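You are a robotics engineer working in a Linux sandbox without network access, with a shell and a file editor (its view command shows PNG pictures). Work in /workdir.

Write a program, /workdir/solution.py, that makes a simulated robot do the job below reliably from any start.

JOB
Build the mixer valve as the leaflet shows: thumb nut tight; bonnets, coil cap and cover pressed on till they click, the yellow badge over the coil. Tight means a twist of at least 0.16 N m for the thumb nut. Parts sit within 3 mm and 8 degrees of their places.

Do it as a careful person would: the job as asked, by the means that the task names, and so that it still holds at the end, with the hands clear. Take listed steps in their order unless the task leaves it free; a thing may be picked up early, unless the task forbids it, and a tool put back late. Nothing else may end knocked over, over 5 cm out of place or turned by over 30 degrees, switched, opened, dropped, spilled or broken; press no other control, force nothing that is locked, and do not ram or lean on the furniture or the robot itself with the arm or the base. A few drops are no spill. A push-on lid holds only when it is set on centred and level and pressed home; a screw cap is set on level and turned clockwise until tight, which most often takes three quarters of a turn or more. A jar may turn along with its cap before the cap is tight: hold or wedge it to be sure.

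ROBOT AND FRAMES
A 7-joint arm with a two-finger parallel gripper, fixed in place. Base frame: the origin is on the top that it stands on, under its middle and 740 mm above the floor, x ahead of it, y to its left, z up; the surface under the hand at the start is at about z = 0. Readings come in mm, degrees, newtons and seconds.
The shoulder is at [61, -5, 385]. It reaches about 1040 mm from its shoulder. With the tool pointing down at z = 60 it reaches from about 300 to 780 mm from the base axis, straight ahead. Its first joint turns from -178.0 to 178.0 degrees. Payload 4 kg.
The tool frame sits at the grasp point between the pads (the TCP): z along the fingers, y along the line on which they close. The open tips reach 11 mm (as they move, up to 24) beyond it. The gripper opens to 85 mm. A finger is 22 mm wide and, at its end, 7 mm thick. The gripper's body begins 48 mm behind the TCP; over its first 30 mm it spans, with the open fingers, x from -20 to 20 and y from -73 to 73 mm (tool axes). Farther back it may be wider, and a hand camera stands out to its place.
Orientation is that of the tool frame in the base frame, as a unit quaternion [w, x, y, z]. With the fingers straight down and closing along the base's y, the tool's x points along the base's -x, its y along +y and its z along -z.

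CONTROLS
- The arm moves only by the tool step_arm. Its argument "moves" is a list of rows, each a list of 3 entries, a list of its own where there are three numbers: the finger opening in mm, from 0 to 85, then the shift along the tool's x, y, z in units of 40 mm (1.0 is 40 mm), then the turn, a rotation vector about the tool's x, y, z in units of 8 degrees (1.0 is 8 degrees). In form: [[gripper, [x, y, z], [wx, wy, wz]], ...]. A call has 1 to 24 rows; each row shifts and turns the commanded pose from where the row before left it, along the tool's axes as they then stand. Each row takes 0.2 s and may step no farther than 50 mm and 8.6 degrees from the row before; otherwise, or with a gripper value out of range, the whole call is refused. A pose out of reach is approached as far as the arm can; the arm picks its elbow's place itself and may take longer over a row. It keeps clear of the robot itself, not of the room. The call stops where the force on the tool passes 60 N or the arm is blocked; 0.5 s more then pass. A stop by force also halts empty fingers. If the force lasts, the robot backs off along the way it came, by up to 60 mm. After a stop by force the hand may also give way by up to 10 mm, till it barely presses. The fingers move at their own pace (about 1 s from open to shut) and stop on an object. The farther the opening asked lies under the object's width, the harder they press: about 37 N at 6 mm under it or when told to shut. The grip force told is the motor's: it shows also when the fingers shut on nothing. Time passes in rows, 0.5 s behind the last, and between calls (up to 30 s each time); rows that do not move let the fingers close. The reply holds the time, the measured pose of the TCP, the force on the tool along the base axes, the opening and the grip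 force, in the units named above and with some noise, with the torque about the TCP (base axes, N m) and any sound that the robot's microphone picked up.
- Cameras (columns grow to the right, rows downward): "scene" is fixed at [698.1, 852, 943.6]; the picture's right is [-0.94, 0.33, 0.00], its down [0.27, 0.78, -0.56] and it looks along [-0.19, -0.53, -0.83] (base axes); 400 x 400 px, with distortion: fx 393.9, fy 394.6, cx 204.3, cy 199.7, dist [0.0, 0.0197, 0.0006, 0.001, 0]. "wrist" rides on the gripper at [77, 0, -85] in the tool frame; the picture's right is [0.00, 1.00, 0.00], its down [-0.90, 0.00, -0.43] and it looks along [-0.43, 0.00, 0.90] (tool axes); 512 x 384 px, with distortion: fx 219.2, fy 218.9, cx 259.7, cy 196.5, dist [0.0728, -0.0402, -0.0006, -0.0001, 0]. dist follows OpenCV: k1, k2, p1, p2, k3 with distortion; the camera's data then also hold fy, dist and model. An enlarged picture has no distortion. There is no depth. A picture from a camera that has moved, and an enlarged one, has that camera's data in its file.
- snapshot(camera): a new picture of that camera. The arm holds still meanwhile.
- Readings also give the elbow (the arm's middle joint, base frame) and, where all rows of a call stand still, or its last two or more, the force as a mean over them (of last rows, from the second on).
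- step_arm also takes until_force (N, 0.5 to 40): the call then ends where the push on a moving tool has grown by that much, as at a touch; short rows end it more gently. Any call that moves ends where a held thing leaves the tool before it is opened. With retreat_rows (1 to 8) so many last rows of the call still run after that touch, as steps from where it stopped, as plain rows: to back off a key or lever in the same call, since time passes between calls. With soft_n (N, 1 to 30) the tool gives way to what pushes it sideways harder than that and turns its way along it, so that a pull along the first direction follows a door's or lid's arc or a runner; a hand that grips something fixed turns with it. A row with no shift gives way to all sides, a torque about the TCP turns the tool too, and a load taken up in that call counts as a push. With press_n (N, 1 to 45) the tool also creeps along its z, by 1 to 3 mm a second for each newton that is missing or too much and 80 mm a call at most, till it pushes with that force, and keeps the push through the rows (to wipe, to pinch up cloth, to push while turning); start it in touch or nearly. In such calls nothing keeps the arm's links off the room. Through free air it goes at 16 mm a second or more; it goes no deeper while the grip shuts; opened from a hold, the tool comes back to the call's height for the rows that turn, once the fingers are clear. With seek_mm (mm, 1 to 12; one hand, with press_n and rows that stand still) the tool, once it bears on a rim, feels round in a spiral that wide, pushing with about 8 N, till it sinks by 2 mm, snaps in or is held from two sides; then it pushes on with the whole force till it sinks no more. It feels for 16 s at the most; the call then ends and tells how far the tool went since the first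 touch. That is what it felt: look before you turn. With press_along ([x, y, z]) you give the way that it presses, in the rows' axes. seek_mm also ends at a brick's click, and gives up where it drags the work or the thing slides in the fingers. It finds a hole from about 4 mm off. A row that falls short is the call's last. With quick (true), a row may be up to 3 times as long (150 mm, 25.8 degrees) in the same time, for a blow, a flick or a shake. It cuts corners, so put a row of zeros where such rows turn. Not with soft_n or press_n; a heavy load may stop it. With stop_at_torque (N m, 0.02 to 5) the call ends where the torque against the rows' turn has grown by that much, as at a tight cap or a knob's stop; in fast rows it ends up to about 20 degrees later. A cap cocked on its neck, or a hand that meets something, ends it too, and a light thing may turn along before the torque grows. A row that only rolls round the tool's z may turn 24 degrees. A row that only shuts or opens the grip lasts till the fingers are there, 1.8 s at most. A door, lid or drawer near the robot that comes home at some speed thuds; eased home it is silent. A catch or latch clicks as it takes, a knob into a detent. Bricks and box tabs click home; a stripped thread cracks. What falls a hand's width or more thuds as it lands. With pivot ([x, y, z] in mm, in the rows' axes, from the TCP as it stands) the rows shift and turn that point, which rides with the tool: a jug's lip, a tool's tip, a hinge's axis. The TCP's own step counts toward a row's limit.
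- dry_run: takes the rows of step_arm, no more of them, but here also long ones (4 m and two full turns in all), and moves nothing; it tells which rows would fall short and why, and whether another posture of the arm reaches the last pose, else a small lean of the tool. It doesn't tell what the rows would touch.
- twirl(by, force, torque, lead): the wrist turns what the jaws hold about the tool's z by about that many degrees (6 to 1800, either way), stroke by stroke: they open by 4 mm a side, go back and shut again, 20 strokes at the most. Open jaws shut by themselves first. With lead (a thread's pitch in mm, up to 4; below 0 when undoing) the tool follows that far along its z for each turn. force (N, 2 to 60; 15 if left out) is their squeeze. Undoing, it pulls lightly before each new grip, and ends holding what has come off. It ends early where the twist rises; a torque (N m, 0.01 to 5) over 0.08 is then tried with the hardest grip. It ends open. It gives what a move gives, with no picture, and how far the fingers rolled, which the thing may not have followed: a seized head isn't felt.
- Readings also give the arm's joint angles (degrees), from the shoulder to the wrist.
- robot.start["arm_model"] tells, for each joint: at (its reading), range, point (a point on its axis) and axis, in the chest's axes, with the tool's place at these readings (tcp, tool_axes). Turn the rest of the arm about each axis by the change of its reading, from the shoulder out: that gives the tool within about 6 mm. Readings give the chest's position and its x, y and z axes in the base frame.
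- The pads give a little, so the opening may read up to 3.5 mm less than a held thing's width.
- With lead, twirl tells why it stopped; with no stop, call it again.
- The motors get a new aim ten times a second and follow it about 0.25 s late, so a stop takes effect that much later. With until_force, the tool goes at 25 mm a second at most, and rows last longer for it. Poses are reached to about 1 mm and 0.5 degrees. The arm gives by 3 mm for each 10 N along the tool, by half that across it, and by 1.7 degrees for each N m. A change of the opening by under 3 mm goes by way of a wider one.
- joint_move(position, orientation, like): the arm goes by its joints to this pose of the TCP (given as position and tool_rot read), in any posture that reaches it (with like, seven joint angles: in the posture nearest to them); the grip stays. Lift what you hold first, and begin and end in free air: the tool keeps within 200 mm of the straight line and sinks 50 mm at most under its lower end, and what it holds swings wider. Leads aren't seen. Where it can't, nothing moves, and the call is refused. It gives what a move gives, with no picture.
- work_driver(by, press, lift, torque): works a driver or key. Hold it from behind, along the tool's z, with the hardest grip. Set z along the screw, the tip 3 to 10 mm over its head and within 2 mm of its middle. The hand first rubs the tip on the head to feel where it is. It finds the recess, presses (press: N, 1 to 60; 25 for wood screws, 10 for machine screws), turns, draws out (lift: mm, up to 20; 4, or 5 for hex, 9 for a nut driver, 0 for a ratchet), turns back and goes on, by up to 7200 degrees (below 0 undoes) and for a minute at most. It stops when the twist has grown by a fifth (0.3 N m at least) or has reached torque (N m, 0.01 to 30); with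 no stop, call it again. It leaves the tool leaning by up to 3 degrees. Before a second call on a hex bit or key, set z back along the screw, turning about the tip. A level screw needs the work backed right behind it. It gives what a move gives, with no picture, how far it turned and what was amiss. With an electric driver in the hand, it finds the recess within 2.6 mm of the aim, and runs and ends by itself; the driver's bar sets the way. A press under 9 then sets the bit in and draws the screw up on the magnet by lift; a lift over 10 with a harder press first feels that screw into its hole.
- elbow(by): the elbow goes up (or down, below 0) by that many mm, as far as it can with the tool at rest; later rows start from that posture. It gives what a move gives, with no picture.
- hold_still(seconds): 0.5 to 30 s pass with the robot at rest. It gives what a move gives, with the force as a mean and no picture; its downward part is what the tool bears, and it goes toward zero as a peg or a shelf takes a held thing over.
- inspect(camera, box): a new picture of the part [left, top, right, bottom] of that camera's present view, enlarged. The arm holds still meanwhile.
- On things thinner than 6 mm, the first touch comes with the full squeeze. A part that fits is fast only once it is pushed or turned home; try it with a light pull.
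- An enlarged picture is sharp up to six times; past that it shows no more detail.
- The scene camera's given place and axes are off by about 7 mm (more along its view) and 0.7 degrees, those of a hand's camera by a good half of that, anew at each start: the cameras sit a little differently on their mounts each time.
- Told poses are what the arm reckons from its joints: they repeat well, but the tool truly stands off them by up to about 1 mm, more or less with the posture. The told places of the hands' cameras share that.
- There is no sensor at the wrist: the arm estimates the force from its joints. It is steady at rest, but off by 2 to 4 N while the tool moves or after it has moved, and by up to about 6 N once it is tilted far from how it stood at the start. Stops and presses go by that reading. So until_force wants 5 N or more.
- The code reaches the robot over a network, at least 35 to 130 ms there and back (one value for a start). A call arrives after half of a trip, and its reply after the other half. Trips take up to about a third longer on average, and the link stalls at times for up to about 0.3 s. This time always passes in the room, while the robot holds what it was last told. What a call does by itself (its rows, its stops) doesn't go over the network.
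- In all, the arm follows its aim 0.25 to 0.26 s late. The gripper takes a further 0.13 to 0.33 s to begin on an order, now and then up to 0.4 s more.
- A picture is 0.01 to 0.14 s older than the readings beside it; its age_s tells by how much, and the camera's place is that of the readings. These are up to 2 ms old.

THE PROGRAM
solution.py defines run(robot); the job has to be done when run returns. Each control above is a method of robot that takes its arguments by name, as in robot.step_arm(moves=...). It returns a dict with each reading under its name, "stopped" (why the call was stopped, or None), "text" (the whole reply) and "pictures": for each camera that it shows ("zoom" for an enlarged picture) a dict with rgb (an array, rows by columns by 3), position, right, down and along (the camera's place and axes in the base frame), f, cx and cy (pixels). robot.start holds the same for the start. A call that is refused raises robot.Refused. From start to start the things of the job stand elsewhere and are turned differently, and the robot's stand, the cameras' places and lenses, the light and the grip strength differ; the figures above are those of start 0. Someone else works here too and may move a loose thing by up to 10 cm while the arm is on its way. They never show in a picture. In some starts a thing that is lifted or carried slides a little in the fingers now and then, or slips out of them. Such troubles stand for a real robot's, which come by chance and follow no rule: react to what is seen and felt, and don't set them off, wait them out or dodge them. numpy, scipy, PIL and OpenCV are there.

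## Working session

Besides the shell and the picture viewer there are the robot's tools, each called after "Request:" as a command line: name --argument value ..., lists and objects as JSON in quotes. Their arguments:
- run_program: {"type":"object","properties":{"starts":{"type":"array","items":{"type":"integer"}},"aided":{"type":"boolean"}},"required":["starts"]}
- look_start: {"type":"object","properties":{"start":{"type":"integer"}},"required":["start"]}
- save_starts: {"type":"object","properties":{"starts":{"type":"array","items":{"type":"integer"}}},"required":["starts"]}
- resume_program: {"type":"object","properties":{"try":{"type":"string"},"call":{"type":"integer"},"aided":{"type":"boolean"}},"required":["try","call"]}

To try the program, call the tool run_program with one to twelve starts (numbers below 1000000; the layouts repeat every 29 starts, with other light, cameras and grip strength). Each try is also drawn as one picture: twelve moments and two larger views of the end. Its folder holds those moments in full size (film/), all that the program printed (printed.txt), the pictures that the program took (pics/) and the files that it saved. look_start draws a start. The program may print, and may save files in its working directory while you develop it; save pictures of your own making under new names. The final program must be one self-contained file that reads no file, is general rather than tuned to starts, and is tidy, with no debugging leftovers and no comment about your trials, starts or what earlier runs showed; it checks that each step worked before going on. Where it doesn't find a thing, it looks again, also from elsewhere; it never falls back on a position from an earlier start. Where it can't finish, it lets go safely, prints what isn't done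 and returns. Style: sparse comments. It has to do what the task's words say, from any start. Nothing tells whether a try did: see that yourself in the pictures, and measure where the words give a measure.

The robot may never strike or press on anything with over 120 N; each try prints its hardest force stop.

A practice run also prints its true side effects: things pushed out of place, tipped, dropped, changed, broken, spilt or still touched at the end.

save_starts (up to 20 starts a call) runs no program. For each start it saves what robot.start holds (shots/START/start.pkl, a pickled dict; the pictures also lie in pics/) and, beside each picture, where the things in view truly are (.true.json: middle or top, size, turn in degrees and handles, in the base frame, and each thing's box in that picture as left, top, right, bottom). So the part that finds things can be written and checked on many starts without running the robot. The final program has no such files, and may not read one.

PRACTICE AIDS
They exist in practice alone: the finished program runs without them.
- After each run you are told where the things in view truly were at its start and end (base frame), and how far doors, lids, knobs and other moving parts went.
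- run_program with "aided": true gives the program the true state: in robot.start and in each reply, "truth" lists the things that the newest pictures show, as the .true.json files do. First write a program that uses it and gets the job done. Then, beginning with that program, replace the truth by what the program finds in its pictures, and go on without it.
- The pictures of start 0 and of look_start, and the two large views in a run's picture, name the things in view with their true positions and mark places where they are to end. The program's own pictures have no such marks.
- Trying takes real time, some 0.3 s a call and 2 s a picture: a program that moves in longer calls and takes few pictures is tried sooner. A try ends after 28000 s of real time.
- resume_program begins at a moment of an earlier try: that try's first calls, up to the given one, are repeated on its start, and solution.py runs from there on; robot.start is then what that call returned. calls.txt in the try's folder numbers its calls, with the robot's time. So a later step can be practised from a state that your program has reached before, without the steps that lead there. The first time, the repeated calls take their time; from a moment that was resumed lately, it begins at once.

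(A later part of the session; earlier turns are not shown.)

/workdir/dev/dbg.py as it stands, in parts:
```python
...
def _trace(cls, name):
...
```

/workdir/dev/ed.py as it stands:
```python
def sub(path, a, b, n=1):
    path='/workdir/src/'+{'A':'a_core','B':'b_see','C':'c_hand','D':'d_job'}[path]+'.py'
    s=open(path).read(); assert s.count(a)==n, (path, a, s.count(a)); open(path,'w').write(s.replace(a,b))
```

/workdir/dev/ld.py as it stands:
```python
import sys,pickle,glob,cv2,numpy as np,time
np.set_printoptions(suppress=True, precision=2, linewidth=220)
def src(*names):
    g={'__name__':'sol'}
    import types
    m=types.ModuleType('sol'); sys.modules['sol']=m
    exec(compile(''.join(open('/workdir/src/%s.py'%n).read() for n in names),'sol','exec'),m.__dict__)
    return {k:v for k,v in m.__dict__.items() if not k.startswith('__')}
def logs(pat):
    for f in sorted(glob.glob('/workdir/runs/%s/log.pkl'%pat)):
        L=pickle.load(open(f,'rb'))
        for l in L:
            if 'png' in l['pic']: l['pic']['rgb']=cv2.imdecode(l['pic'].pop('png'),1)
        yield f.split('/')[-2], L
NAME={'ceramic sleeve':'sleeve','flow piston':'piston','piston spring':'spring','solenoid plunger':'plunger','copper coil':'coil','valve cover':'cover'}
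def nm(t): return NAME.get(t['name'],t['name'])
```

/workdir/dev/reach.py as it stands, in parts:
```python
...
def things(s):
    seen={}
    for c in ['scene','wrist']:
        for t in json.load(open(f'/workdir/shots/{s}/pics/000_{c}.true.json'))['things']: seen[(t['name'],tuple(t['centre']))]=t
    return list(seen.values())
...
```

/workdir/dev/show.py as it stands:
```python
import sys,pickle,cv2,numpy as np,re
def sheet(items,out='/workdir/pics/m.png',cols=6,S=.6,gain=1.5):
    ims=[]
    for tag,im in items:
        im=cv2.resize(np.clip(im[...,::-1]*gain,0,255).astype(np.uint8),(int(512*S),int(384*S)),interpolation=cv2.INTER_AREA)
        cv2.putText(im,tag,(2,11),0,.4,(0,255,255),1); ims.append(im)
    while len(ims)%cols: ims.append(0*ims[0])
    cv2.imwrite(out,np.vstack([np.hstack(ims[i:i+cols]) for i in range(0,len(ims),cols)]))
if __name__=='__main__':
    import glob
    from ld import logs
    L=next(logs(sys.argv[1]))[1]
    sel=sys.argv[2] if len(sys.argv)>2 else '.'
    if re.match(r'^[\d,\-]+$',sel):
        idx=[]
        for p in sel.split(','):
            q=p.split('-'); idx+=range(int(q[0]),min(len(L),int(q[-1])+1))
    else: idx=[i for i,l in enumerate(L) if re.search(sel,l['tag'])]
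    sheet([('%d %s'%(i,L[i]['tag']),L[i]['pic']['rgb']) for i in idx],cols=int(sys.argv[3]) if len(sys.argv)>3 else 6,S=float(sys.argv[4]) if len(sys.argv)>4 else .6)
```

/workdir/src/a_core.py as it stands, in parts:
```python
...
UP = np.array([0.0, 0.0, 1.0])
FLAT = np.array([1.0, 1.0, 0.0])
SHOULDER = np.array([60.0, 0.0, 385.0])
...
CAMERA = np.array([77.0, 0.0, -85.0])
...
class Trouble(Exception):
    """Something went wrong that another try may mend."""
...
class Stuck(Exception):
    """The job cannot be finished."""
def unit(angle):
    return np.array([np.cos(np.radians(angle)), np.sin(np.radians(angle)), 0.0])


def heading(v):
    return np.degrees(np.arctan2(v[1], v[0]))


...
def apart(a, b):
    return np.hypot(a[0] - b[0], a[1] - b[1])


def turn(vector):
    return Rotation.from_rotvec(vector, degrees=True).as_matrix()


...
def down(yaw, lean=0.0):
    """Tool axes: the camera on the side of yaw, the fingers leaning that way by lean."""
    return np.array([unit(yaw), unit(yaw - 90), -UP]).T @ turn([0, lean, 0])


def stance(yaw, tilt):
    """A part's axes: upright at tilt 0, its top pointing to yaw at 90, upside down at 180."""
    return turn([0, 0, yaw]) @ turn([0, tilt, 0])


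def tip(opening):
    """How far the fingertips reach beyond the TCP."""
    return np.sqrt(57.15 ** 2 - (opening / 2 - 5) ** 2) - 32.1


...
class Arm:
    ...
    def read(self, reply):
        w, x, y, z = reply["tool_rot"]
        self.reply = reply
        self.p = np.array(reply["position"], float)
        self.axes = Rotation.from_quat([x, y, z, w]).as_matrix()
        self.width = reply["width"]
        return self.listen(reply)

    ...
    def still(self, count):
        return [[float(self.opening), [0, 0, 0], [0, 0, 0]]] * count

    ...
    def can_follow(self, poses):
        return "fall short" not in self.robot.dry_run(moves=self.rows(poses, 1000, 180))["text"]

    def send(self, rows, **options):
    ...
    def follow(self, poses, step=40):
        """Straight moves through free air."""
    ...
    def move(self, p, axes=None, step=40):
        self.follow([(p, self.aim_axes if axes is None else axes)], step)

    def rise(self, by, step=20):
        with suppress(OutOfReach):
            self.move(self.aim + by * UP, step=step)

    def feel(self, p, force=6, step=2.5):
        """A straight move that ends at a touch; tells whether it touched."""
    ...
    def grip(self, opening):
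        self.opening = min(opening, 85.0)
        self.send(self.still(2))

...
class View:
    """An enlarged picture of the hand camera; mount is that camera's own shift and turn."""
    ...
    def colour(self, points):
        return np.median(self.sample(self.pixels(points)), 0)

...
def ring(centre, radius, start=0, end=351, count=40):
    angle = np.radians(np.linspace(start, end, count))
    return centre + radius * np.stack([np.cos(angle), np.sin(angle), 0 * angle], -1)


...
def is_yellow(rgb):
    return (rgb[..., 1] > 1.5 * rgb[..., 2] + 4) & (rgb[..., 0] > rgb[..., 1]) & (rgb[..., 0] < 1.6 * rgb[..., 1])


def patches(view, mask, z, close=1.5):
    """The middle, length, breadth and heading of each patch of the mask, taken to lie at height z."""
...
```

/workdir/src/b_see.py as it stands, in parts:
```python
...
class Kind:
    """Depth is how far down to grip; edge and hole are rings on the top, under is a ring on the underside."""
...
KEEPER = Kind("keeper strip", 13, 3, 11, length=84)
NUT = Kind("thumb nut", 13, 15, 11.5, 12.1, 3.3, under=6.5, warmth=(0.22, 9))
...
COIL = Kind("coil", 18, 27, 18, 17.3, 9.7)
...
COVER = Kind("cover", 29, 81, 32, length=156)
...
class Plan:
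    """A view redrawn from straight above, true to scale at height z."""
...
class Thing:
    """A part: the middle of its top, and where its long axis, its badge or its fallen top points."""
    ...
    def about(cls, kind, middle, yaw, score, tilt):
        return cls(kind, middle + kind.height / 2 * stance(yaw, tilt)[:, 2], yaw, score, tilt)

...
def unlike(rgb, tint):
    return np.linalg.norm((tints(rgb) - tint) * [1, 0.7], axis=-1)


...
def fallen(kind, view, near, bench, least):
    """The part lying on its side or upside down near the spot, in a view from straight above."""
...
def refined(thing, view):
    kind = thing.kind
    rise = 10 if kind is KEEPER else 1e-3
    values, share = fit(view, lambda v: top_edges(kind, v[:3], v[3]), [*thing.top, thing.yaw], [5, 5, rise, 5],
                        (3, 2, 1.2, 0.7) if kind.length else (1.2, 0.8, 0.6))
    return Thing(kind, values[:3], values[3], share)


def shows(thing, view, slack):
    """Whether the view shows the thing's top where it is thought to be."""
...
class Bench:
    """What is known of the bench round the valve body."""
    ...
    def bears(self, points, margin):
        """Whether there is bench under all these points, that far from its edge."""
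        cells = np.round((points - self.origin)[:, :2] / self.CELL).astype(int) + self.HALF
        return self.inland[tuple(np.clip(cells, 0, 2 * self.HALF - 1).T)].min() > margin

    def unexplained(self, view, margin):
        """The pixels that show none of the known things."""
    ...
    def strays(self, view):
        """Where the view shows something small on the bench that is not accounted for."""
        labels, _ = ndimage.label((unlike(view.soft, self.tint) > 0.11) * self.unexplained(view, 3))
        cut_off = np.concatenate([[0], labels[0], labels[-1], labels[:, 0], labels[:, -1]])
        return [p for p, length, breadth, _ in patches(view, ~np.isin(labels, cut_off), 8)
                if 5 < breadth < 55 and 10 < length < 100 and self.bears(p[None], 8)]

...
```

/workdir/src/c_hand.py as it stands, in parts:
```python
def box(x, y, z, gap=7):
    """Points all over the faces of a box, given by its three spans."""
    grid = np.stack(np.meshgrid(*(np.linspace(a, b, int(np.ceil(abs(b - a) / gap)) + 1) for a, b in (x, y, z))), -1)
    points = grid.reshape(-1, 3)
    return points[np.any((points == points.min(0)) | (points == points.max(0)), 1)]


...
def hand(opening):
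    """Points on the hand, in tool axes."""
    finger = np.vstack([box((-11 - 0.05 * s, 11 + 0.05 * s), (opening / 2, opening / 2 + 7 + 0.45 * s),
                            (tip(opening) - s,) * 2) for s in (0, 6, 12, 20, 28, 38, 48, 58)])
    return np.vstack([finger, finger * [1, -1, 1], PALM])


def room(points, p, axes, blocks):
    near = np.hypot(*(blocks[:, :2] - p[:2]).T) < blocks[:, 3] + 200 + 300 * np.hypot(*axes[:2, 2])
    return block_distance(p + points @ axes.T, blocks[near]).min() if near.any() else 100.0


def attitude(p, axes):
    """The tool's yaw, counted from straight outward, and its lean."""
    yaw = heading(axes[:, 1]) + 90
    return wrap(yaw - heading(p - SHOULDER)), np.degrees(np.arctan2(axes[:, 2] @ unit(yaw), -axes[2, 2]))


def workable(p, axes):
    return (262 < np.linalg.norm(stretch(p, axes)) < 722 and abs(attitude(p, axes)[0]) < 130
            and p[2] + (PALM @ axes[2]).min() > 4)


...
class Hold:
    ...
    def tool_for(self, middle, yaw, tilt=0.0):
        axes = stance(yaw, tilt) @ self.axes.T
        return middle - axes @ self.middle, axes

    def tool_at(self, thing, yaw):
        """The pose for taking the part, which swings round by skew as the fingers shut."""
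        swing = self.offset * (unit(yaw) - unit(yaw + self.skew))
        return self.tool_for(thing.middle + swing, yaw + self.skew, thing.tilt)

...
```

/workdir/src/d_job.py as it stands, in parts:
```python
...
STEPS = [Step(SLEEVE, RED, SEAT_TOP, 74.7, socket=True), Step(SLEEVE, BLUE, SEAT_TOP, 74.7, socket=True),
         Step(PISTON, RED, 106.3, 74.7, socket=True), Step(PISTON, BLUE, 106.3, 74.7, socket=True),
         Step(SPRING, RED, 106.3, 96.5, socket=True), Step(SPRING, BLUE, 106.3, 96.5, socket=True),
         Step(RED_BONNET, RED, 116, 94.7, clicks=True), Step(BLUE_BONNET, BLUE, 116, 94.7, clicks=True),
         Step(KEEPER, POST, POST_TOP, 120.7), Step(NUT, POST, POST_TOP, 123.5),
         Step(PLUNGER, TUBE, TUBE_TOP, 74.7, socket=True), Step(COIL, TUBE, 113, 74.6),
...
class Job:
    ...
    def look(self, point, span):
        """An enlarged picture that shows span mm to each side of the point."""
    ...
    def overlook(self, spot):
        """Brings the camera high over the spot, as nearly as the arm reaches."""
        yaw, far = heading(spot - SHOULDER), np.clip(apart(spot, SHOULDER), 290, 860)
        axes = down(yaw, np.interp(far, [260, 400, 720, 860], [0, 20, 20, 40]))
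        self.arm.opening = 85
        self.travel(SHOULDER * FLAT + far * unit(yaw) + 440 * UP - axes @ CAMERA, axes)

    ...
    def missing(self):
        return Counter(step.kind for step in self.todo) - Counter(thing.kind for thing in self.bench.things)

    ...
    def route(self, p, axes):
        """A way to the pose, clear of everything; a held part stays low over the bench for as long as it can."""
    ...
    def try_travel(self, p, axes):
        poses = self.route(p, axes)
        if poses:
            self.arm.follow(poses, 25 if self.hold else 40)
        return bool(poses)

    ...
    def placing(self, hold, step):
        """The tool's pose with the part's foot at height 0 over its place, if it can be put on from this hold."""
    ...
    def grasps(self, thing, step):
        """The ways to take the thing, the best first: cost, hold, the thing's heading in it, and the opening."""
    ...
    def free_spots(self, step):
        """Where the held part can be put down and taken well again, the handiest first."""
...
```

View /workdir/pics/m.png

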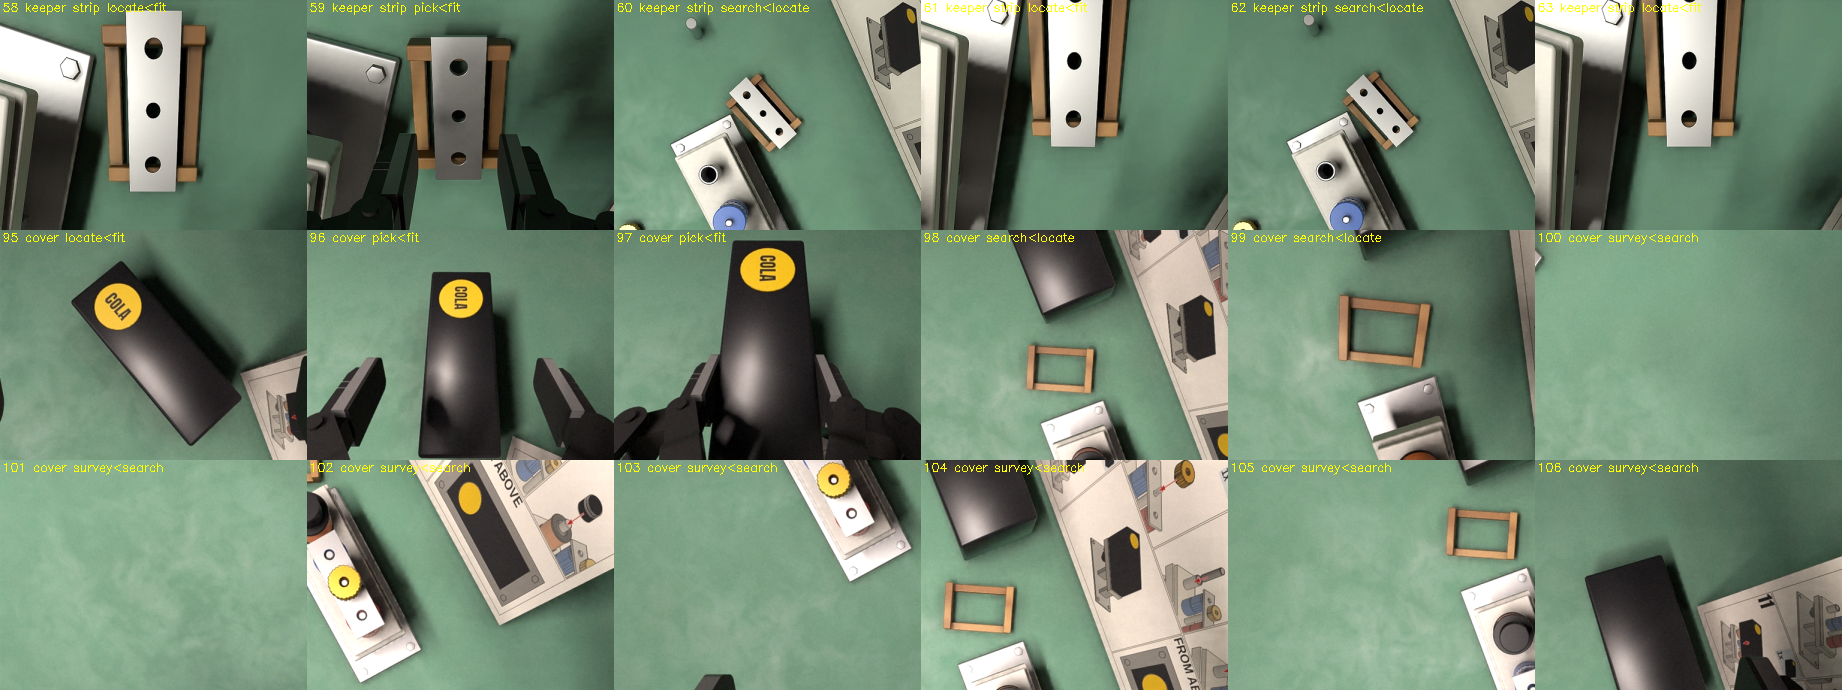

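```bash
cd /workdir/dev && cp -r ../src ../src_old2 && python - <<'EOF'
from ed import sub
# hand model, holds
sub('C','box((-20, 20), (-73, 73), (-48, -78), 10)','box((-20, 20), (-61, 61), (-48, -78), 10)')
sub('C','''    finger = np.vstack([box((-11 - 0.05 * s, 11 + 0.05 * s), (opening / 2, opening / 2 + 7 + 0.45 * s),
                            (tip(opening) - s,) * 2) for s in (0, 6, 12, 20, 28, 38, 48, 58)])
''','''    finger = np.vstack([box((-11 - 0.05 * s, 11 + 0.05 * s), (opening / 2, opening / 2 + 7 + 0.45 * s),
                            (tip(opening) - s,) * 2) for s in (0, 6, 12, 20, 28, 38, 48, 58)]
                       + [box((-20, 20), (61 + opening / 7,) * 2, (-48, -88), 10)])
''')
sub('C','''    shifts = product((0, -20, 20, -40, 40, -55, 55), (0, 12, -12, 22, -22)) if kind is COVER else [(0, 0)]
''','''    offsets = (0, -7, 7, -20, 20, -30, 30) if kind is KEEPER else (0, -20, 20, -40, 40, -55, 55) if kind.length else [0]
    shifts = product(offsets, (0, 12, -12, 22, -22) if kind is COVER else [0])
''')
sub('D','''        if hold.tilt or abs(hold.offset) > 25 or hold.skew or steepness < (0.999 if kind is NUT else 0.62):
            return None
''','''        if (kind is not step.kind or hold.tilt or hold.skew or abs(hold.offset) > (25 if kind is COVER else 8)
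                or steepness < (0.999 if kind is NUT else 0.85 if kind is KEEPER else 0.62)):
            return None
''')
# look_down
sub('D','''            axes = down(yaw, slant)
            p = point + (height + (span > 80) * 50) * UP - axes @ CAMERA
            if slant > -12 and workable(p, axes) and room(points, p, axes, blocks) > 15 and self.try_travel(p, axes):
''','''            height += 50 * (span > 80)
            axes = down(yaw, max(slant, np.degrees(np.arctan(0.75 * span / height)) - 15))
            p = point + height * UP - axes @ CAMERA
            if workable(p, axes) and room(points, p, axes, blocks) > 15 and self.try_travel(p, axes):
''')
# fallen cover
sub('B','''BADGE, KEEPER_TOP =''','''COVER_ON_SIDE = Kind("cover", 40.3, 58, 16, length=156)
COVER_ON_TOP = Kind("cover", 29, 81, 16, length=156)
BADGE, KEEPER_TOP =''')
sub('B','''ROUND = COIL,''','''TIPPED = COVER_ON_SIDE, COVER_ON_TOP
ROUND = COIL,''')
sub('B','''    size = int(30 * scale)
''','''    elif kind in TIPPED:
        pieces = [(kind.radius, (kind.height - kind.length) / 2, (kind.height + kind.length) / 2)]
    size = int((30 + 0.45 * kind.length) * scale)
''')
sub('B','''    plan = Plan(view, kind.radius)
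    places =''','''    plan = Plan(view, kind.height, 1) if kind in TIPPED else Plan(view, kind.radius)
    places =''')
sub('B','''axis=-1) < 25) & (low < warm)''','''axis=-1) < 25 + kind.length / 2) & (low < warm)''')
sub('B','''360 if kind.under else 180, 4):''','''360 if kind.under else 180, 2 if kind in TIPPED else 4):''')
sub('B','''    if tilt > 90:
        return Thing.about''','''    if kind in TIPPED:
        exact = refined(Thing(kind, middle, yaw), view)
        return Thing(kind, exact.top, exact.yaw, score)
    if tilt > 90:
        return Thing.about''')
sub('B','''77.3, 28.85, [(BADGE, 20)]''','''77.3, kind.radius - 0.15, [(BADGE, 20)] * (kind is COVER)''')
sub('B','''    def strays(self, view):
        """Where the view shows something small on the bench that is not accounted for."""
        labels, _ = ndimage.label((unlike(view.soft, self.tint) > 0.11) * self.unexplained(view, 3))
''','''    def strays(self, view, kind):
        """Where the view shows something of about the kind's size on the bench that is not accounted for."""
        labels, _ = ndimage.label((unlike(view.soft, self.tint) > 0.11) * self.unexplained(view, 3))
        if kind is COVER:
            return [p for p, _, breadth, _ in patches(view, labels > 0, 50) if breadth > 45 and self.bears(p[None], 8)]
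''')
sub('D','bench.strays(view)','bench.strays(view, kind)')
sub('D','''        return Counter(step.kind for step in self.todo) - Counter(thing.kind for thing in self.bench.things)''',
'''        return Counter(step.kind.name for step in self.todo) - Counter(thing.kind.name for thing in self.bench.things)''')
sub('D','if kind not in self.missing():','if kind.name not in self.missing():')
sub('D','if kind in self.missing() and len','if kind.name in self.missing() and len')
sub('D','''        if kind in self.missing():
            raise''','''        if kind.name in self.missing():
            raise''')
sub('D','0, 50 + kind.length / 3)','0, 50 + kind.length / 2)')
sub('D','''        thing = fallen(kind, view, near, self.bench, least) if kind in ROUND else None
        if thing:
''','''        shapes = {COVER: TIPPED, KEEPER: []}.get(kind, [kind])
        found = filter(None, (fallen(shape, view, near, self.bench, least) for shape in shapes))
        thing = max(found, key=lambda thing: thing.score, default=None)
        if thing:
''')
sub('D','''if thing.kind is kind), key=lambda t: (t.tilt, t.score))''','''if thing.kind.name == kind.name), key=lambda t: (t.tilt, t.score))''')
sub('D','''        if thing is None:
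            raise Trouble("it is not where it was")
        return thing
''','''        if thing is None:
            raise Trouble("it is not where it was")
        if thing.kind is COVER_ON_SIDE:
            thing.yaw = self.heading_on_side(thing)
        return thing

    def heading_on_side(self, cover):
        """The heading that has the lying cover's badge on its right and its open side on its left."""
        for yaw in cover.yaw, cover.yaw + 180:
            self.overlook(cover.top + 180 * unit(yaw - 90))
            view = self.look(cover.middle, 110)
            disc = ring(np.zeros(3), 13) @ stance(yaw + 90, 90).T + cover.middle + cover.kind.radius * unit(yaw - 90)
            if any(is_yellow(view.colour(disc + u * unit(yaw))) for u in (-BADGE, BADGE)):
                return yaw
        self.bench.things.remove(cover)
        raise Trouble("its badge does not show")
''')
sub('D','''        wide = 85 if kind is COVER else 2 * kind.radius + 16
        hands, ways = {opening: hand(opening) for opening in (wide, wide - 7)}, []
''','''        wide = 85 if step.kind is COVER else 2 * kind.radius + 16
        hands, ways = {opening: hand(opening) for opening in (wide, wide - 7) if opening > 2 * kind.radius}, []
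''')
sub('D','''        kind, arm, bench = step.kind, self.arm, self.bench
        for _, hold, yaw, arm.opening''','''        kind, arm, bench = thing.kind, self.arm, self.bench
        for _, hold, yaw, arm.opening''')
sub('D','''        if not (thing.tilt or shows(thing, self.look(thing.top, 18 + max(kind.radius, kind.length / 2)), 2.5)):
''','''        upright = not thing.tilt and kind not in TIPPED
        if upright and not shows(thing, self.look(thing.top, 18 + max(kind.radius, kind.length / 2)), 2.5):
''')
sub('D',', 2, 18))',', 2, 15))')
sub('D','''    def free_spots(self, step):
        """Where the held part can be put down and taken well again, the handiest first."""''','''    def free_spots(self):
        """Where the held part can be put down, the handiest first."""''')
sub('D','(760 if kind is COVER else 660)','(760 if kind.length > 100 else 660)')
sub('D','''            thing = Thing.about(kind, spot, yaw, 1.5, hold.tilt)
            if (bench.bears(p + hold.points() @ axes.T, 25) and room(points, p, axes, blocks) > 22
                    and any(way[0] < 9 for way in self.grasps(thing, step))):
                yield thing, p, axes

    def set_down(self, step):
        for tries in 12, 60:
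            for thing, p, axes in islice(self.free_spots(step), tries):
''','''            if bench.bears(p + hold.points() @ axes.T, 25) and room(points, p, axes, blocks) > 22:
                yield Thing.about(kind, spot, yaw, 1.5, hold.tilt), p, axes

    def roll_over(self):
        """Rolls the fallen cover to its left over its lower edge, till it settles a quarter turn on."""
        arm, bench, hold = self.arm, self.bench, self.hold
        points, blocks = np.vstack([hand(85), hold.points()]), bench.blocks()
        for thing, p, axes in self.free_spots():
            left = unit(thing.yaw + 90)
            edge = thing.top * FLAT + hold.kind.radius * left
            rolls = [turn(-angle * unit(thing.yaw)) for angle in (0, 22, 44, 66)]
            poses = [(edge + roll @ (p - edge) + 10 * UP, roll @ axes) for roll in rolls]
            last, rolled = poses[-1]
            poses.append((last - 70 * rolled[:, 2], rolled))
            if (bench.bears(edge[None] + 80 * left, 25) and last[2] + (hand(85) @ rolled[2]).min() > 14
                    and all(workable(*pose) and room(points, *pose, blocks) > 20 for pose in poses)):
                way = self.route(p + 22 * UP, axes)
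                if way and arm.can_follow(way + poses):
                    arm.follow(way + poses[:-1], 25)
                    arm.feel(last - 13 * UP)
                    arm.grip(85)
                    self.hold, self.last_seen = None, edge
                    arm.move(arm.aim - 70 * rolled[:, 2], step=8)
                    arm.rise(130)
                    return
        raise Stuck("there is no room to turn the cover up")

    def set_down(self, step):
        if self.hold.kind in TIPPED:
            return self.roll_over()
        for tries in 12, 60:
            handy = (spot for spot in self.free_spots() if any(way[0] < 9 for way in self.grasps(spot[0], step)))
            for thing, p, axes in islice(handy, tries):
''')
sub('D','''                    if thing.tilt or not self.placing(self.hold, step):''','''                    if thing.tilt or not self.placing(self.hold, step):''')
EOF
cat > t14.py <<'EOF'
from ld import *
globals().update(src('a_core','b_see','c_hand','d_job'))
n,L=next(logs('021_start67')); l=L[58]
job=Job.__new__(Job); job.failed_grips=[]; job.bench=Bench(*l['body']); job.bench.body=[b for b in l['blocks'].tolist() if apart(b,[689,207])>10]
th=Thing(KEEPER,np.array([689.3,206.9,16.8]),61)
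for c,h,yaw,op in job.grasps(th,STEPS[8])[:8]:
    p,axes=h.tool_at(th,yaw); print(round(c,1),h.offset,np.round(attitude(p,axes)),op,round(room(hand(op),p,axes,job.bench.blocks()),1))
n,L=next(logs('021_start70'))
for i in 98,104,106,107:
    l=L[i]; b=Bench(*l['body']); b.body=l['blocks'].tolist(); b.inland[:]=100; v=View(l['pic'],l['mount'])
    S=b.strays(v,COVER); print(i,S,[t for t in l['truth'] if 'cover' in t['name']])
    for s in S[:1]:
        for k in TIPPED:
            t0=time.time(); t=fallen(k,v,s,b,.2); print('  ',k.radius,t and (t.middle,t.yaw,t.score),time.time()-t0)
EOF
python t14.py
```

```text
24.7 30 [41.  0.] 42 3.0
25.7 30 [41.  0.] 35 3.1
25.8 -30 [45.  0.] 35 3.0
27.5 -30 [46. 50.] 42 4.7
27.6 -30 [46. 50.] 35 5.5
27.7 -30 [45. 10.] 42 1.8
28.3 -30 [45. 20.] 42 2.0
28.5 -30 [45. 10.] 35 1.9
98 [array([683.6 , 301.38,  50.  ]), array([788.22, 341.02,  50.  ])] [{'name': 'valve cover', 'centre': [808.0, 368.0, 29.0], 'size': [156.0, 58.0, 81.0], 'yaw': -134.0, 'tilt': 90, 'foot_top_z': [0.0, 58.0]}]
   40.3 (array([737.1 , 316.32,  29.  ]), np.float64(23.0186008821263), np.float32(0.44127256)) 2.0177924633026123
   29 (array([734.73, 322.77,  40.5 ]), np.float64(21.91405467732044), np.float32(0.39011174)) 1.946882724761963
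104 [array([681.24, 300.74,  50.  ]), array([786.01, 340.8 ,  50.  ])] [{'name': 'valve cover', 'centre': [808.0, 368.0, 29.0], 'size': [156.0, 58.0, 81.0], 'yaw': -134.0, 'tilt': 90, 'foot_top_z': [0.0, 58.0]}]
   40.3 (array([777.55, 337.84,  29.  ]), np.float64(46.60211908952775), np.float32(0.4440498)) 1.9479084014892578
   29 (array([729.78, 322.5 ,  40.5 ]), np.float64(20.741404581067545), np.float32(0.39079195)) 1.73126220703125
106 [array([817.53, 372.41,  50.  ])] [{'name': 'valve cover', 'centre': [808.0, 368.0, 29.0], 'size': [156.0, 58.0, 81.0], 'yaw': -134.0, 'tilt': 90, 'foot_top_z': [0.0, 58.0]}]
   40.3 (array([807.23, 368.63,  29.  ]), np.float64(46.286689536998466), np.float32(0.74093723)) 1.8757810592651367
   29 (array([815.6, 354.7,  40.5]), np.float64(46.32186436669966), np.float32(0.521408)) 1.815861463546753
107 [array([643.92, 541.67,  50.  ]), array([789.77, 394.91,  50.  ])] [{'name': 'valve cover', 'centre': [808.0, 368.0, 29.0], 'size': [156.0, 58.0, 81.0], 'yaw': -134.0, 'tilt': 90, 'foot_top_z': [0.0, 58.0]}]
   40.3 (array([623.9 , 521.23,  29.  ]), np.float64(176.23830538671012), np.float32(0.34989616)) 1.9002220630645752
   29 (array([622.99, 523.76,  40.5 ]), np.float64(176.24513287809438), np.float32(0.33800566)) 1.8148317337036133
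```

```bash
cd /workdir/dev && python - <<'EOF'
from ed import sub
sub('B','best[0] if best else least)','best[0] if best else least + 0.1 * (kind in TIPPED))')
EOF
cat > top2.py <<'EOF'


import random as _rnd
_done = set()
_put_on = Job.put_on
del STEPS[:-1]
def _p(self, step):
    hold = self.hold; arm = self.arm; bench = self.bench
    if _done: return _put_on(self, step)
    _done.add(1); _rnd.seed(int(self.robot.start['position'][0] * 10))
    pts = np.vstack([hand(85), hold.points()]); blocks = bench.blocks()
    spots = list(bench.cells[::7, ::7][bench.inland[::7, ::7] > 130]); _rnd.shuffle(spots)
    for spot in spots:
        if not 560 < apart(spot, SHOULDER) < 850: continue
        yaw = heading(spot - SHOULDER) + _rnd.uniform(-30, 30)
        p, axes = hold.tool_for(spot + 95 * UP, yaw); R = turn(_rnd.choice([-50, 50]) * unit(yaw))
        q = spot + 95 * UP + R @ (p - spot - 95 * UP)
        if workable(p, axes) and room(pts, p - 60 * UP, axes, blocks) > 60 and room(pts, q - 20 * UP, R @ axes, blocks) > 20 and self.try_travel(p, axes) and arm.can_follow([(q, R @ axes)]):
            arm.move(q, R @ axes); arm.grip(85); arm.send(arm.still(4)); arm.rise(40); arm.grip(0); arm.move(p + 60 * UP, axes)
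            print('TOPPLE', p)
            raise Trouble('toppled')
    return _put_on(self, step)
Job.put_on = _p
_h = Job.heading_on_side
def _hh(self, cover):
    y = _h(self, cover); print('# heading', y)
    if len(_done) == 1 and int(self.robot.start['position'][0] * 10) % 2:
        _done.add(2); print('FLIP'); return y + 180
    return y
Job.heading_on_side = _hh
_trace(Job, 'roll_over')
EOF
cd .. && ./mk dev/dbg.py dev/top2.py
```

```text
(no output)
```

Request:
run_program --starts '[70,61,47]' --aided true

```text
start 70: the program ran to its end; ended at 99 s after 63 calls; force stops 0; side effects: none; picture: runs/022_start70/film.png
truly, at the start (base frame, mm): ceramic sleeve middle [412.0, 255.0, 16.0], turned -146.0 degrees; flow piston middle [369.0, 112.0, 11.0], turned -126.0 degrees; piston spring middle [446.0, 101.0, 10.0], turned -161.0 degrees; ceramic sleeve middle [484.0, 275.0, 16.0], turned -105.0 degrees; flow piston middle [420.0, 210.0, 11.0], turned -132.0 degrees; piston spring middle [399.0, 77.0, 10.0], turned -102.0 degrees; keeper strip middle [737.0, 285.0, 16.0], turned -128.0 degrees; solenoid plunger middle [624.0, 356.0, 19.0], turned -150.0 degrees; copper coil middle [555.0, 401.0, 14.0], turned -114.0 degrees; blue bonnet middle [470.0, 67.0, 16.0], turned -129.0 degrees; red bonnet middle [385.0, -34.0, 16.0], turned -121.0 degrees; thumb nut middle [687.0, 208.0, 8.0], turned -167.0 degrees; coil cap middle [688.0, 495.0, 8.0], turned -130.0 degrees; valve cover middle [847.0, 419.0, 41.0], turned -111.0 degrees
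truly, at the end (base frame, mm): ceramic sleeve middle [412.0, 255.0, 16.0], turned -146.0 degrees; flow piston middle [369.0, 112.0, 11.0], turned -126.0 degrees; piston spring middle [446.0, 101.0, 10.0], turned -161.0 degrees; ceramic sleeve middle [484.0, 275.0, 16.0], turned -105.0 degrees; flow piston middle [420.0, 210.0, 11.0], turned -132.0 degrees; piston spring middle [399.0, 77.0, 10.0], turned -102.0 degrees; keeper strip middle [737.0, 285.0, 16.0], turned -128.0 degrees; solenoid plunger middle [624.0, 356.0, 19.0], turned -150.0 degrees; copper coil middle [555.0, 401.0, 14.0], turned -114.0 degrees; blue bonnet middle [470.0, 67.0, 16.0], turned -129.0 degrees; red bonnet middle [385.0, -34.0, 16.0], turned -121.0 degrees; thumb nut middle [687.0, 208.0, 8.0], turned -167.0 degrees; coil cap middle [688.0, 495.0, 8.0], turned -130.0 degrees; valve cover middle [576.0, 202.0, 107.0], turned -135.0 degrees; leaflet middle [798.0, 116.0, 133.0], turned -133.0 degrees; keeper rest middle [737.0, 285.0, 7.0], turned -128.0 degrees
The mixer valve is built.

start 61: the program ran to its end; ended at 105 s after 64 calls; force stops 0; side effects: none; picture: runs/022_start61/film.png
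truly, at the start (base frame, mm): ceramic sleeve middle [465.0, -336.0, 16.0], turned -173.0 degrees; flow piston middle [403.0, -86.0, 11.0], turned 163.0 degrees; piston spring middle [354.0, -284.0, 10.0], turned -151.0 degrees; ceramic sleeve middle [479.0, -185.0, 16.0], turned 144.0 degrees; flow piston middle [433.0, -153.0, 11.0], turned 170.0 degrees; piston spring middle [286.0, -337.0, 10.0], turned 171.0 degrees; keeper strip middle [662.0, -347.0, 16.0], turned 178.0 degrees; solenoid plunger middle [680.0, -135.0, 19.0], turned -178.0 degrees; copper coil middle [769.0, -109.0, 14.0], turned 156.0 degrees; blue bonnet middle [346.0, -115.0, 16.0], turned 157.0 degrees; red bonnet middle [368.0, -357.0, 16.0], turned 180.0 degrees; thumb nut middle [686.0, -259.0, 8.0], turned -150.0 degrees; coil cap middle [911.0, -197.0, 8.0], turned 166.0 degrees; valve cover middle [860.0, -328.0, 41.0], turned -174.0 degrees
truly, at the end (base frame, mm): ceramic sleeve middle [465.0, -336.0, 16.0], turned -173.0 degrees; flow piston middle [403.0, -86.0, 11.0], turned 163.0 degrees; piston spring middle [354.0, -284.0, 10.0], turned -151.0 degrees; ceramic sleeve middle [479.0, -185.0, 16.0], turned 144.0 degrees; flow piston middle [433.0, -153.0, 11.0], turned 170.0 degrees; piston spring middle [286.0, -337.0, 10.0], turned 171.0 degrees; keeper strip middle [662.0, -347.0, 16.0], turned 178.0 degrees; solenoid plunger middle [680.0, -135.0, 19.0], turned -178.0 degrees; copper coil middle [769.0, -109.0, 14.0], turned 156.0 degrees; blue bonnet middle [346.0, -115.0, 16.0], turned 157.0 degrees; red bonnet middle [368.0, -357.0, 16.0], turned 180.0 degrees; thumb nut middle [686.0, -259.0, 8.0], turned -150.0 degrees; coil cap middle [911.0, -197.0, 8.0],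 turned 166.0 degrees; valve cover middle [550.0, -265.0, 107.0], turned -180.0 degrees; leaflet middle [653.0, -493.0, 133.0], turned 178.0 degrees; keeper rest middle [662.0, -347.0, 7.0], turned 178.0 degrees
The mixer valve is built.

start 47: the program ran to its end; ended at 87 s after 61 calls; force stops 0; side effects: none; picture: runs/022_start47/film.png
truly, at the start (base frame, mm): ceramic sleeve middle [462.0, 146.0, 16.0], turned -153.0 degrees; flow piston middle [407.0, 144.0, 11.0], turned -161.0 degrees; piston spring middle [308.0, 86.0, 10.0], turned -164.0 degrees; ceramic sleeve middle [330.0, -2.0, 16.0], turned 148.0 degrees; flow piston middle [313.0, 50.0, 11.0], turned 158.0 degrees; piston spring middle [366.0, -58.0, 10.0], turned 148.0 degrees; keeper strip middle [671.0, -47.0, 16.0], turned 150.0 degrees; solenoid plunger middle [663.0, 18.0, 19.0], turned 170.0 degrees; copper coil middle [764.0, 45.0, 14.0], turned 164.0 degrees; blue bonnet middle [247.0, 162.0, 16.0], turned 160.0 degrees; red bonnet middle [200.0, -80.0, 16.0], turned -158.0 degrees; thumb nut middle [550.0, 80.0, 8.0], turned 158.0 degrees; coil cap middle [876.0, 32.0, 8.0], turned -147.0 degrees; valve cover middle [823.0, -143.0, 41.0], turned 151.0 degrees; leaflet middle [459.0, -313.0, 133.0], turned 174.0 degrees; keeper rest middle [671.0, -47.0, 7.0], turned 150.0 degrees
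truly, at the end (base frame, mm): ceramic sleeve middle [462.0, 146.0, 16.0], turned -153.0 degrees; flow piston middle [407.0, 144.0, 11.0], turned -161.0 degrees; piston spring middle [308.0, 86.0, 10.0], turned -164.0 degrees; ceramic sleeve middle [330.0, -2.0, 16.0], turned 148.0 degrees; flow piston middle [313.0, 50.0, 11.0], turned 158.0 degrees; piston spring middle [366.0, -58.0, 10.0], turned 148.0 degrees; keeper strip middle [671.0, -47.0, 16.0], turned 150.0 degrees; solenoid plunger middle [663.0, 18.0, 19.0], turned 170.0 degrees; copper coil middle [764.0, 45.0, 14.0], turned 164.0 degrees; blue bonnet middle [247.0, 162.0, 16.0], turned 160.0 degrees; red bonnet middle [200.0, -80.0, 16.0], turned -158.0 degrees; thumb nut middle [550.0, 80.0, 8.0], turned 158.0 degrees; coil cap middle [876.0, 32.0, 8.0], turned -147.0 degrees; valve cover middle [500.0, -15.0, 107.0], turned 180.0 degrees; leaflet middle [459.0, -313.0, 133.0], turned 174.0 degrees; keeper rest middle [671.0, -47.0, 7.0], turned 150.0 degrees
The mixer valve is built.
```

```bash
cd /workdir/dev && sed -i 's/bench.inland\[::7, ::7\] > 130/bench.inland[::7, ::7] > 80/; s/blocks) > 60 and room(pts, q - 20 \* UP, R @ axes, blocks) > 20/blocks) > 30 and room(pts, q - 20 * UP, R @ axes, blocks) > 15/; s/560 < apart(spot, SHOULDER) < 850/500 < apart(spot, SHOULDER) < 900/' top2.py && sed -i 's/^    return _put_on(self, step)\nJob/XX/' top2.py && python - <<'EOF'
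s=open('top2.py').read()
s=s.replace("""            raise Trouble('toppled')
""","""            raise Trouble('toppled')
    print('NOSPOT', len(spots))
""").replace("""del STEPS[:-1]
""","""del STEPS[:-1]
_sv = Job.survey
def _s2(self, aside):
    if not self.bench.things: _sv(self, 130)
    return _sv(self, aside)
Job.survey = _s2
""")
open('top2.py','w').write(s)
EOF
cd .. && ./mk dev/dbg.py dev/top2.py
```

```text
(no output)
```

Request:
run_program --starts '[70,61]' --aided true

```text
start 70: the program ran to its end; ended at 527 s after 295 calls; force stops 0; side effects: none; picture: runs/023_start70/film.png
truly, at the start (base frame, mm): ceramic sleeve middle [412.0, 255.0, 16.0], turned -146.0 degrees; flow piston middle [369.0, 112.0, 11.0], turned -126.0 degrees; piston spring middle [446.0, 101.0, 10.0], turned -161.0 degrees; ceramic sleeve middle [484.0, 275.0, 16.0], turned -105.0 degrees; flow piston middle [420.0, 210.0, 11.0], turned -132.0 degrees; piston spring middle [399.0, 77.0, 10.0], turned -102.0 degrees; keeper strip middle [737.0, 285.0, 16.0], turned -128.0 degrees; solenoid plunger middle [624.0, 356.0, 19.0], turned -150.0 degrees; copper coil middle [555.0, 401.0, 14.0], turned -114.0 degrees; blue bonnet middle [470.0, 67.0, 16.0], turned -129.0 degrees; red bonnet middle [385.0, -34.0, 16.0], turned -121.0 degrees; thumb nut middle [687.0, 208.0, 8.0], turned -167.0 degrees; coil cap middle [688.0, 495.0, 8.0], turned -130.0 degrees; valve cover middle [847.0, 419.0, 41.0], turned -111.0 degrees
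truly, at the end (base frame, mm): ceramic sleeve middle [412.0, 255.0, 16.0], turned -146.0 degrees; flow piston middle [369.0, 112.0, 11.0], turned -126.0 degrees; piston spring middle [446.0, 101.0, 10.0], turned -161.0 degrees; ceramic sleeve middle [484.0, 275.0, 16.0], turned -105.0 degrees; flow piston middle [420.0, 210.0, 11.0], turned -132.0 degrees; piston spring middle [399.0, 77.0, 10.0], turned -102.0 degrees; keeper strip middle [737.0, 285.0, 16.0], turned -128.0 degrees; solenoid plunger middle [624.0, 356.0, 19.0], turned -150.0 degrees; copper coil middle [555.0, 401.0, 14.0], turned -114.0 degrees; blue bonnet middle [470.0, 67.0, 16.0], turned -129.0 degrees; red bonnet middle [385.0, -34.0, 16.0], turned -121.0 degrees; coil cap middle [688.0, 495.0, 8.0], turned -130.0 degrees; valve cover middle [280.0, 375.0, 29.0], turned 89.0 degrees
TOPPLE [606.  637.1 131.3]
cover: toppled
cover: its badge does not show
cover: its badge does not show
FLIP
cover: its badge does not show
cover: its badge does not show
cover: its badge does not show
cover: its badge does not show
cover: its badge does not show
cover: its badge does not show
Stopped: the cover could not be fitted. Not done: cover

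start 61: the program ran to its end; ended at 465 s after 287 calls; force stops 0; side effects: none; picture: runs/023_start61/film.png
truly, at the start (base frame, mm): ceramic sleeve middle [465.0, -336.0, 16.0], turned -173.0 degrees; flow piston middle [403.0, -86.0, 11.0], turned 163.0 degrees; piston spring middle [354.0, -284.0, 10.0], turned -151.0 degrees; ceramic sleeve middle [479.0, -185.0, 16.0], turned 144.0 degrees; flow piston middle [433.0, -153.0, 11.0], turned 170.0 degrees; piston spring middle [286.0, -337.0, 10.0], turned 171.0 degrees; keeper strip middle [662.0, -347.0, 16.0], turned 178.0 degrees; solenoid plunger middle [680.0, -135.0, 19.0], turned -178.0 degrees; copper coil middle [769.0, -109.0, 14.0], turned 156.0 degrees; blue bonnet middle [346.0, -115.0, 16.0], turned 157.0 degrees; red bonnet middle [368.0, -357.0, 16.0], turned 180.0 degrees; thumb nut middle [686.0, -259.0, 8.0], turned -150.0 degrees; coil cap middle [911.0, -197.0, 8.0], turned 166.0 degrees; valve cover middle [860.0, -328.0, 41.0], turned -174.0 degrees
truly, at the end (base frame, mm): ceramic sleeve middle [465.0, -336.0, 16.0], turned -173.0 degrees; flow piston middle [403.0, -86.0, 11.0], turned 163.0 degrees; piston spring middle [354.0, -284.0, 10.0], turned -151.0 degrees; ceramic sleeve middle [472.0, -198.0, 16.0], turned 133.0 degrees; flow piston middle [433.0, -153.0, 11.0], turned 170.0 degrees; piston spring middle [286.0, -337.0, 10.0], turned 171.0 degrees; keeper strip middle [662.0, -347.0, 16.0], turned 178.0 degrees; solenoid plunger middle [680.0, -135.0, 19.0], turned -178.0 degrees; copper coil middle [769.0, -109.0, 14.0], turned 156.0 degrees; blue bonnet middle [346.0, -115.0, 16.0], turned 157.0 degrees; red bonnet middle [368.0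, -357.0, 16.0], turned 180.0 degrees; thumb nut middle [686.0, -259.0, 8.0], turned -150.0 degrees; coil cap middle [911.0, -197.0, 8.0], turned 166.0 degrees; valve cover middle [526.0, 40.0, 29.0], turned 1.0 degrees
TOPPLE [546.5 -85.8 124.2]
cover: toppled
FLIP
cover: its badge does not show
cover: its badge does not show
cover: its badge does not show
cover: its badge does not show
cover: its badge does not show
cover: its badge does not show
cover: its badge does not show
cover: its badge does not show
Stopped: the cover could not be fitted. Not done: cover
```

```bash
cd /workdir/runs && for s in 70 61; do grep -v "survey" 023_start$s/out.txt | cut -c1-190 | head -22; done; cd ../dev; python - <<'EOF'
from ld import *
import show
I=[]
for n,L in logs('023*'):
    idx=[i for i,l in enumerate(L) if 'heading' in l['tag'] or 'locate<' in l['tag']][1:15]
    for i in idx: I.append(('%d %s %s'%(i,L[i]['tag'][6:14],[t.get('tilt') for t in L[i]['truth'] if 'cover' in t['name']]),L[i]['pic']['rgb']))
show.sheet(I,cols=7,S=.5,gain=1.4)
EOF
```

```text
#57 p27 t86 identify cover [846.5 418.1  40.5]  0.5 -> <cover [847.  418.2  40.5] yaw 69 tilt 0 s 0.96> | [815.8 401.5 325. ] [ 0. 40.] w 85.2   J 
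#66 p29 t99 pick <cover [847.  418.2  40.5] yaw 69 tilt 0 s 0.96> cover ->  | [834.2 384.6 106.7] [43. 50.] w 58.0 foot 30.0  J [  8  86 -25  28 -28  45  80]
TOPPLE [606.  637.1 131.3]
cover: toppled
#77 p29 t118 free_hand cover ->  | [605.5 637.1 221.1] [-20.  50.] w 70.5   J 
#80 p29 t139 regroup ->  | [333.  319.3 369.3] [-6.  0.] w 70.5   J [44 18 -7 93  2 70 -8]
#87 p31 t148 identify cover [646.  556.3  50. ]  0.5 -> <cover [644.9 555.4  29. ] yaw 12 tilt 0 s 0.92> | [597.8 511.2 196.6] [0. 7.] w 85.2   J 
#90 p32 t157 identify cover [644.9 555.4  29. ]  0.5 -> <cover [645.5 555.6  29. ] yaw 13 tilt 0 s 0.92> | [602.5 546.2 191.8] [-33.  20.] w 85.2   J 
cover: its badge does not show
#98 p34 t171 free_hand cover ->  | [571.5 685.8 355. ] [ 0. 40.] w 85.2   J 
#105 p36 t179 identify cover [646.  554.6  50. ]  0.5 -> <cover [645.2 555.4  29. ] yaw 12 tilt 0 s 0.92> | [597.4 508.9 196.7] [-0.  7.] w 85.2   J 
#108 p37 t188 identify cover [645.2 555.4  29. ]  0.5 -> <cover [645.  554.9  29. ] yaw 12 tilt 0 s 0.92> | [602.7 546.5 191.9] [-33.  20.] w 85.2   J 
cover: its badge does not show
#116 p39 t202 free_hand cover ->  | [572.1 684.9 355.1] [ 0. 40.] w 85.2   J 
#123 p41 t210 identify cover [645.7 555.   50. ]  0.5 -> <cover [645.1 555.   29. ] yaw 12 tilt 0 s 0.92> | [598.1 508.7 196.1] [-0.  7.] w 85.2   J 
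#126 p42 t219 identify cover [645.1 555.   29. ]  0.5 -> <cover [644.9 555.5  29. ] yaw 13 tilt 0 s 0.92> | [603.5 545.8 191.7] [-33.  20.] w 85.2   J 
# heading 12.90654879592293
FLIP
#138 p44 t236 pick <cover [644.9 555.5  29. ] yaw 193 tilt 0 s 0.92> cover ->  | [640.9 554.6  84.4] [-31.  20.] w 80.0 foot 29.9  J [ 50  79   8  28   4  57 -38]
#147 p44 t255 roll_over ->  | [311.  387.8 213.1] [-117.   42.] w 85.2   J 
#147 p44 t255 set_down cover ->  | [311.  387.8 213.1] [-117.   42.] w 85.2   J [102  52   9 125 -90 -61 -78]
#151 p44 t275 regroup ->  | [288.3 353.1 370.6] [-6.  0.] w 85.2   J [54 17 -4 93  2 70 -8]
#57 p27 t86 identify cover [ 861.2 -327.1   40.5]  0.5 -> <cover [ 860.8 -327.9   40.5] yaw 6 tilt 0 s 0.94> | [ 837.  -329.3  209.9] [28. 30.] w 85.2   J 
#66 p29 t97 pick <cover [ 860.8 -327.9   40.5] yaw 6 tilt 0 s 0.94> cover ->  | [ 848.2 -328.9   99.6] [29. 40.] w 58.1 foot 30.2  J [-33  77  -9  41 -29  34  60]
TOPPLE [546.5 -85.8 124.2]
cover: toppled
#78 p29 t120 free_hand cover ->  | [547.  -85.8 214.2] [-27.  40.] w 70.3   J 
#85 p31 t130 identify cover [ 498.7 -126.1   50. ]  0.5 -> <cover [ 498.6 -125.2   29. ] yaw 129 tilt 0 s 0.90> | [ 435.4 -107.8  196.4] [0. 7.] w 85.2   J 
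#88 p32 t138 identify cover [ 498.6 -125.2   29. ]  0.5 -> <cover [ 498.9 -125.8   29. ] yaw 129 tilt 0 s 0.82> | [451.9 -68.1 211.3] [-40.   2.] w 85.2   J 
# heading 309.4943461122486
FLIP
#102 p35 t161 pick <cover [ 498.9 -125.8   29. ] yaw 489 tilt 0 s 0.82> cover ->  | [ 498.3 -126.2   85.3] [-34.   0.] w 79.9 foot 30.5  J [ -43   57  -44  104 -123  -44   98]
#112 p35 t180 roll_over ->  | [465.3   4.5 135.2] [-120.    1.] w 85.2   J 
#112 p35 t180 set_down cover ->  | [465.3   4.5 135.2] [-120.    1.] w 85.2   J [  91  100   61  145 -176   32  -25]
#123 p35 t189 regroup ->  | [466.2   5.8 138.1] [-0. -0.] w 85.2   J [ 20  39  27 114 -31  34  30]
#129 p37 t196 identify cover [521.8 -26.6  50. ]  0.5 -> <cover [519.8 -27.9  40.5] yaw 60 tilt 0 s 0.94> | [454.6 -23.1 196.6] [0. 7.] w 85.2   J 
#132 p38 t205 identify cover [519.8 -27.9  40.5]  0.5 -> <cover [521.1 -25.8  40.5] yaw 60 tilt 0 s 0.88> | [482.4 -92.3 234. ] [72.  2.] w 85.2   J 
#140 p39 t219 pick <cover [521.1 -25.8  40.5] yaw 60 tilt 0 s 0.88> cover ->  | [520.9 -26.  114.4] [63. -0.] w 58.1 foot 29.6  J [  6  44  15 104 -18  34  79]
#149 p39 t237 roll_over ->  | [528.  121.9 217.7] [-14.  -0.] w 85.2   J 
#149 p39 t237 set_down cover ->  | [528.  121.9 217.7] [-14.  -0.] w 85.2   J [ 42  66   3  66  43  99 -54]
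#155 p41 t245 identify cover [527.4  39.4  50. ]  0.5 -> <cover [526.5  41.1  29. ] yaw 1 tilt 0 s 0.94> | [461.2  34.6 196.5] [-0.  7.] w 85.2   J 
#158 p42 t252 identify cover [526.5  41.1  29. ]  0.5 -> <cover [526.5  39.8  29. ] yaw 1 tilt 0 s 0.78> | [452.4  40.3 211.4] [-5.  2.] w 85.2   J 
cover: its badge does not show
#166 p44 t266 free_hand cover ->  | [485.3 201.4 364. ] [-0. 20.] w 85.2   J 
```

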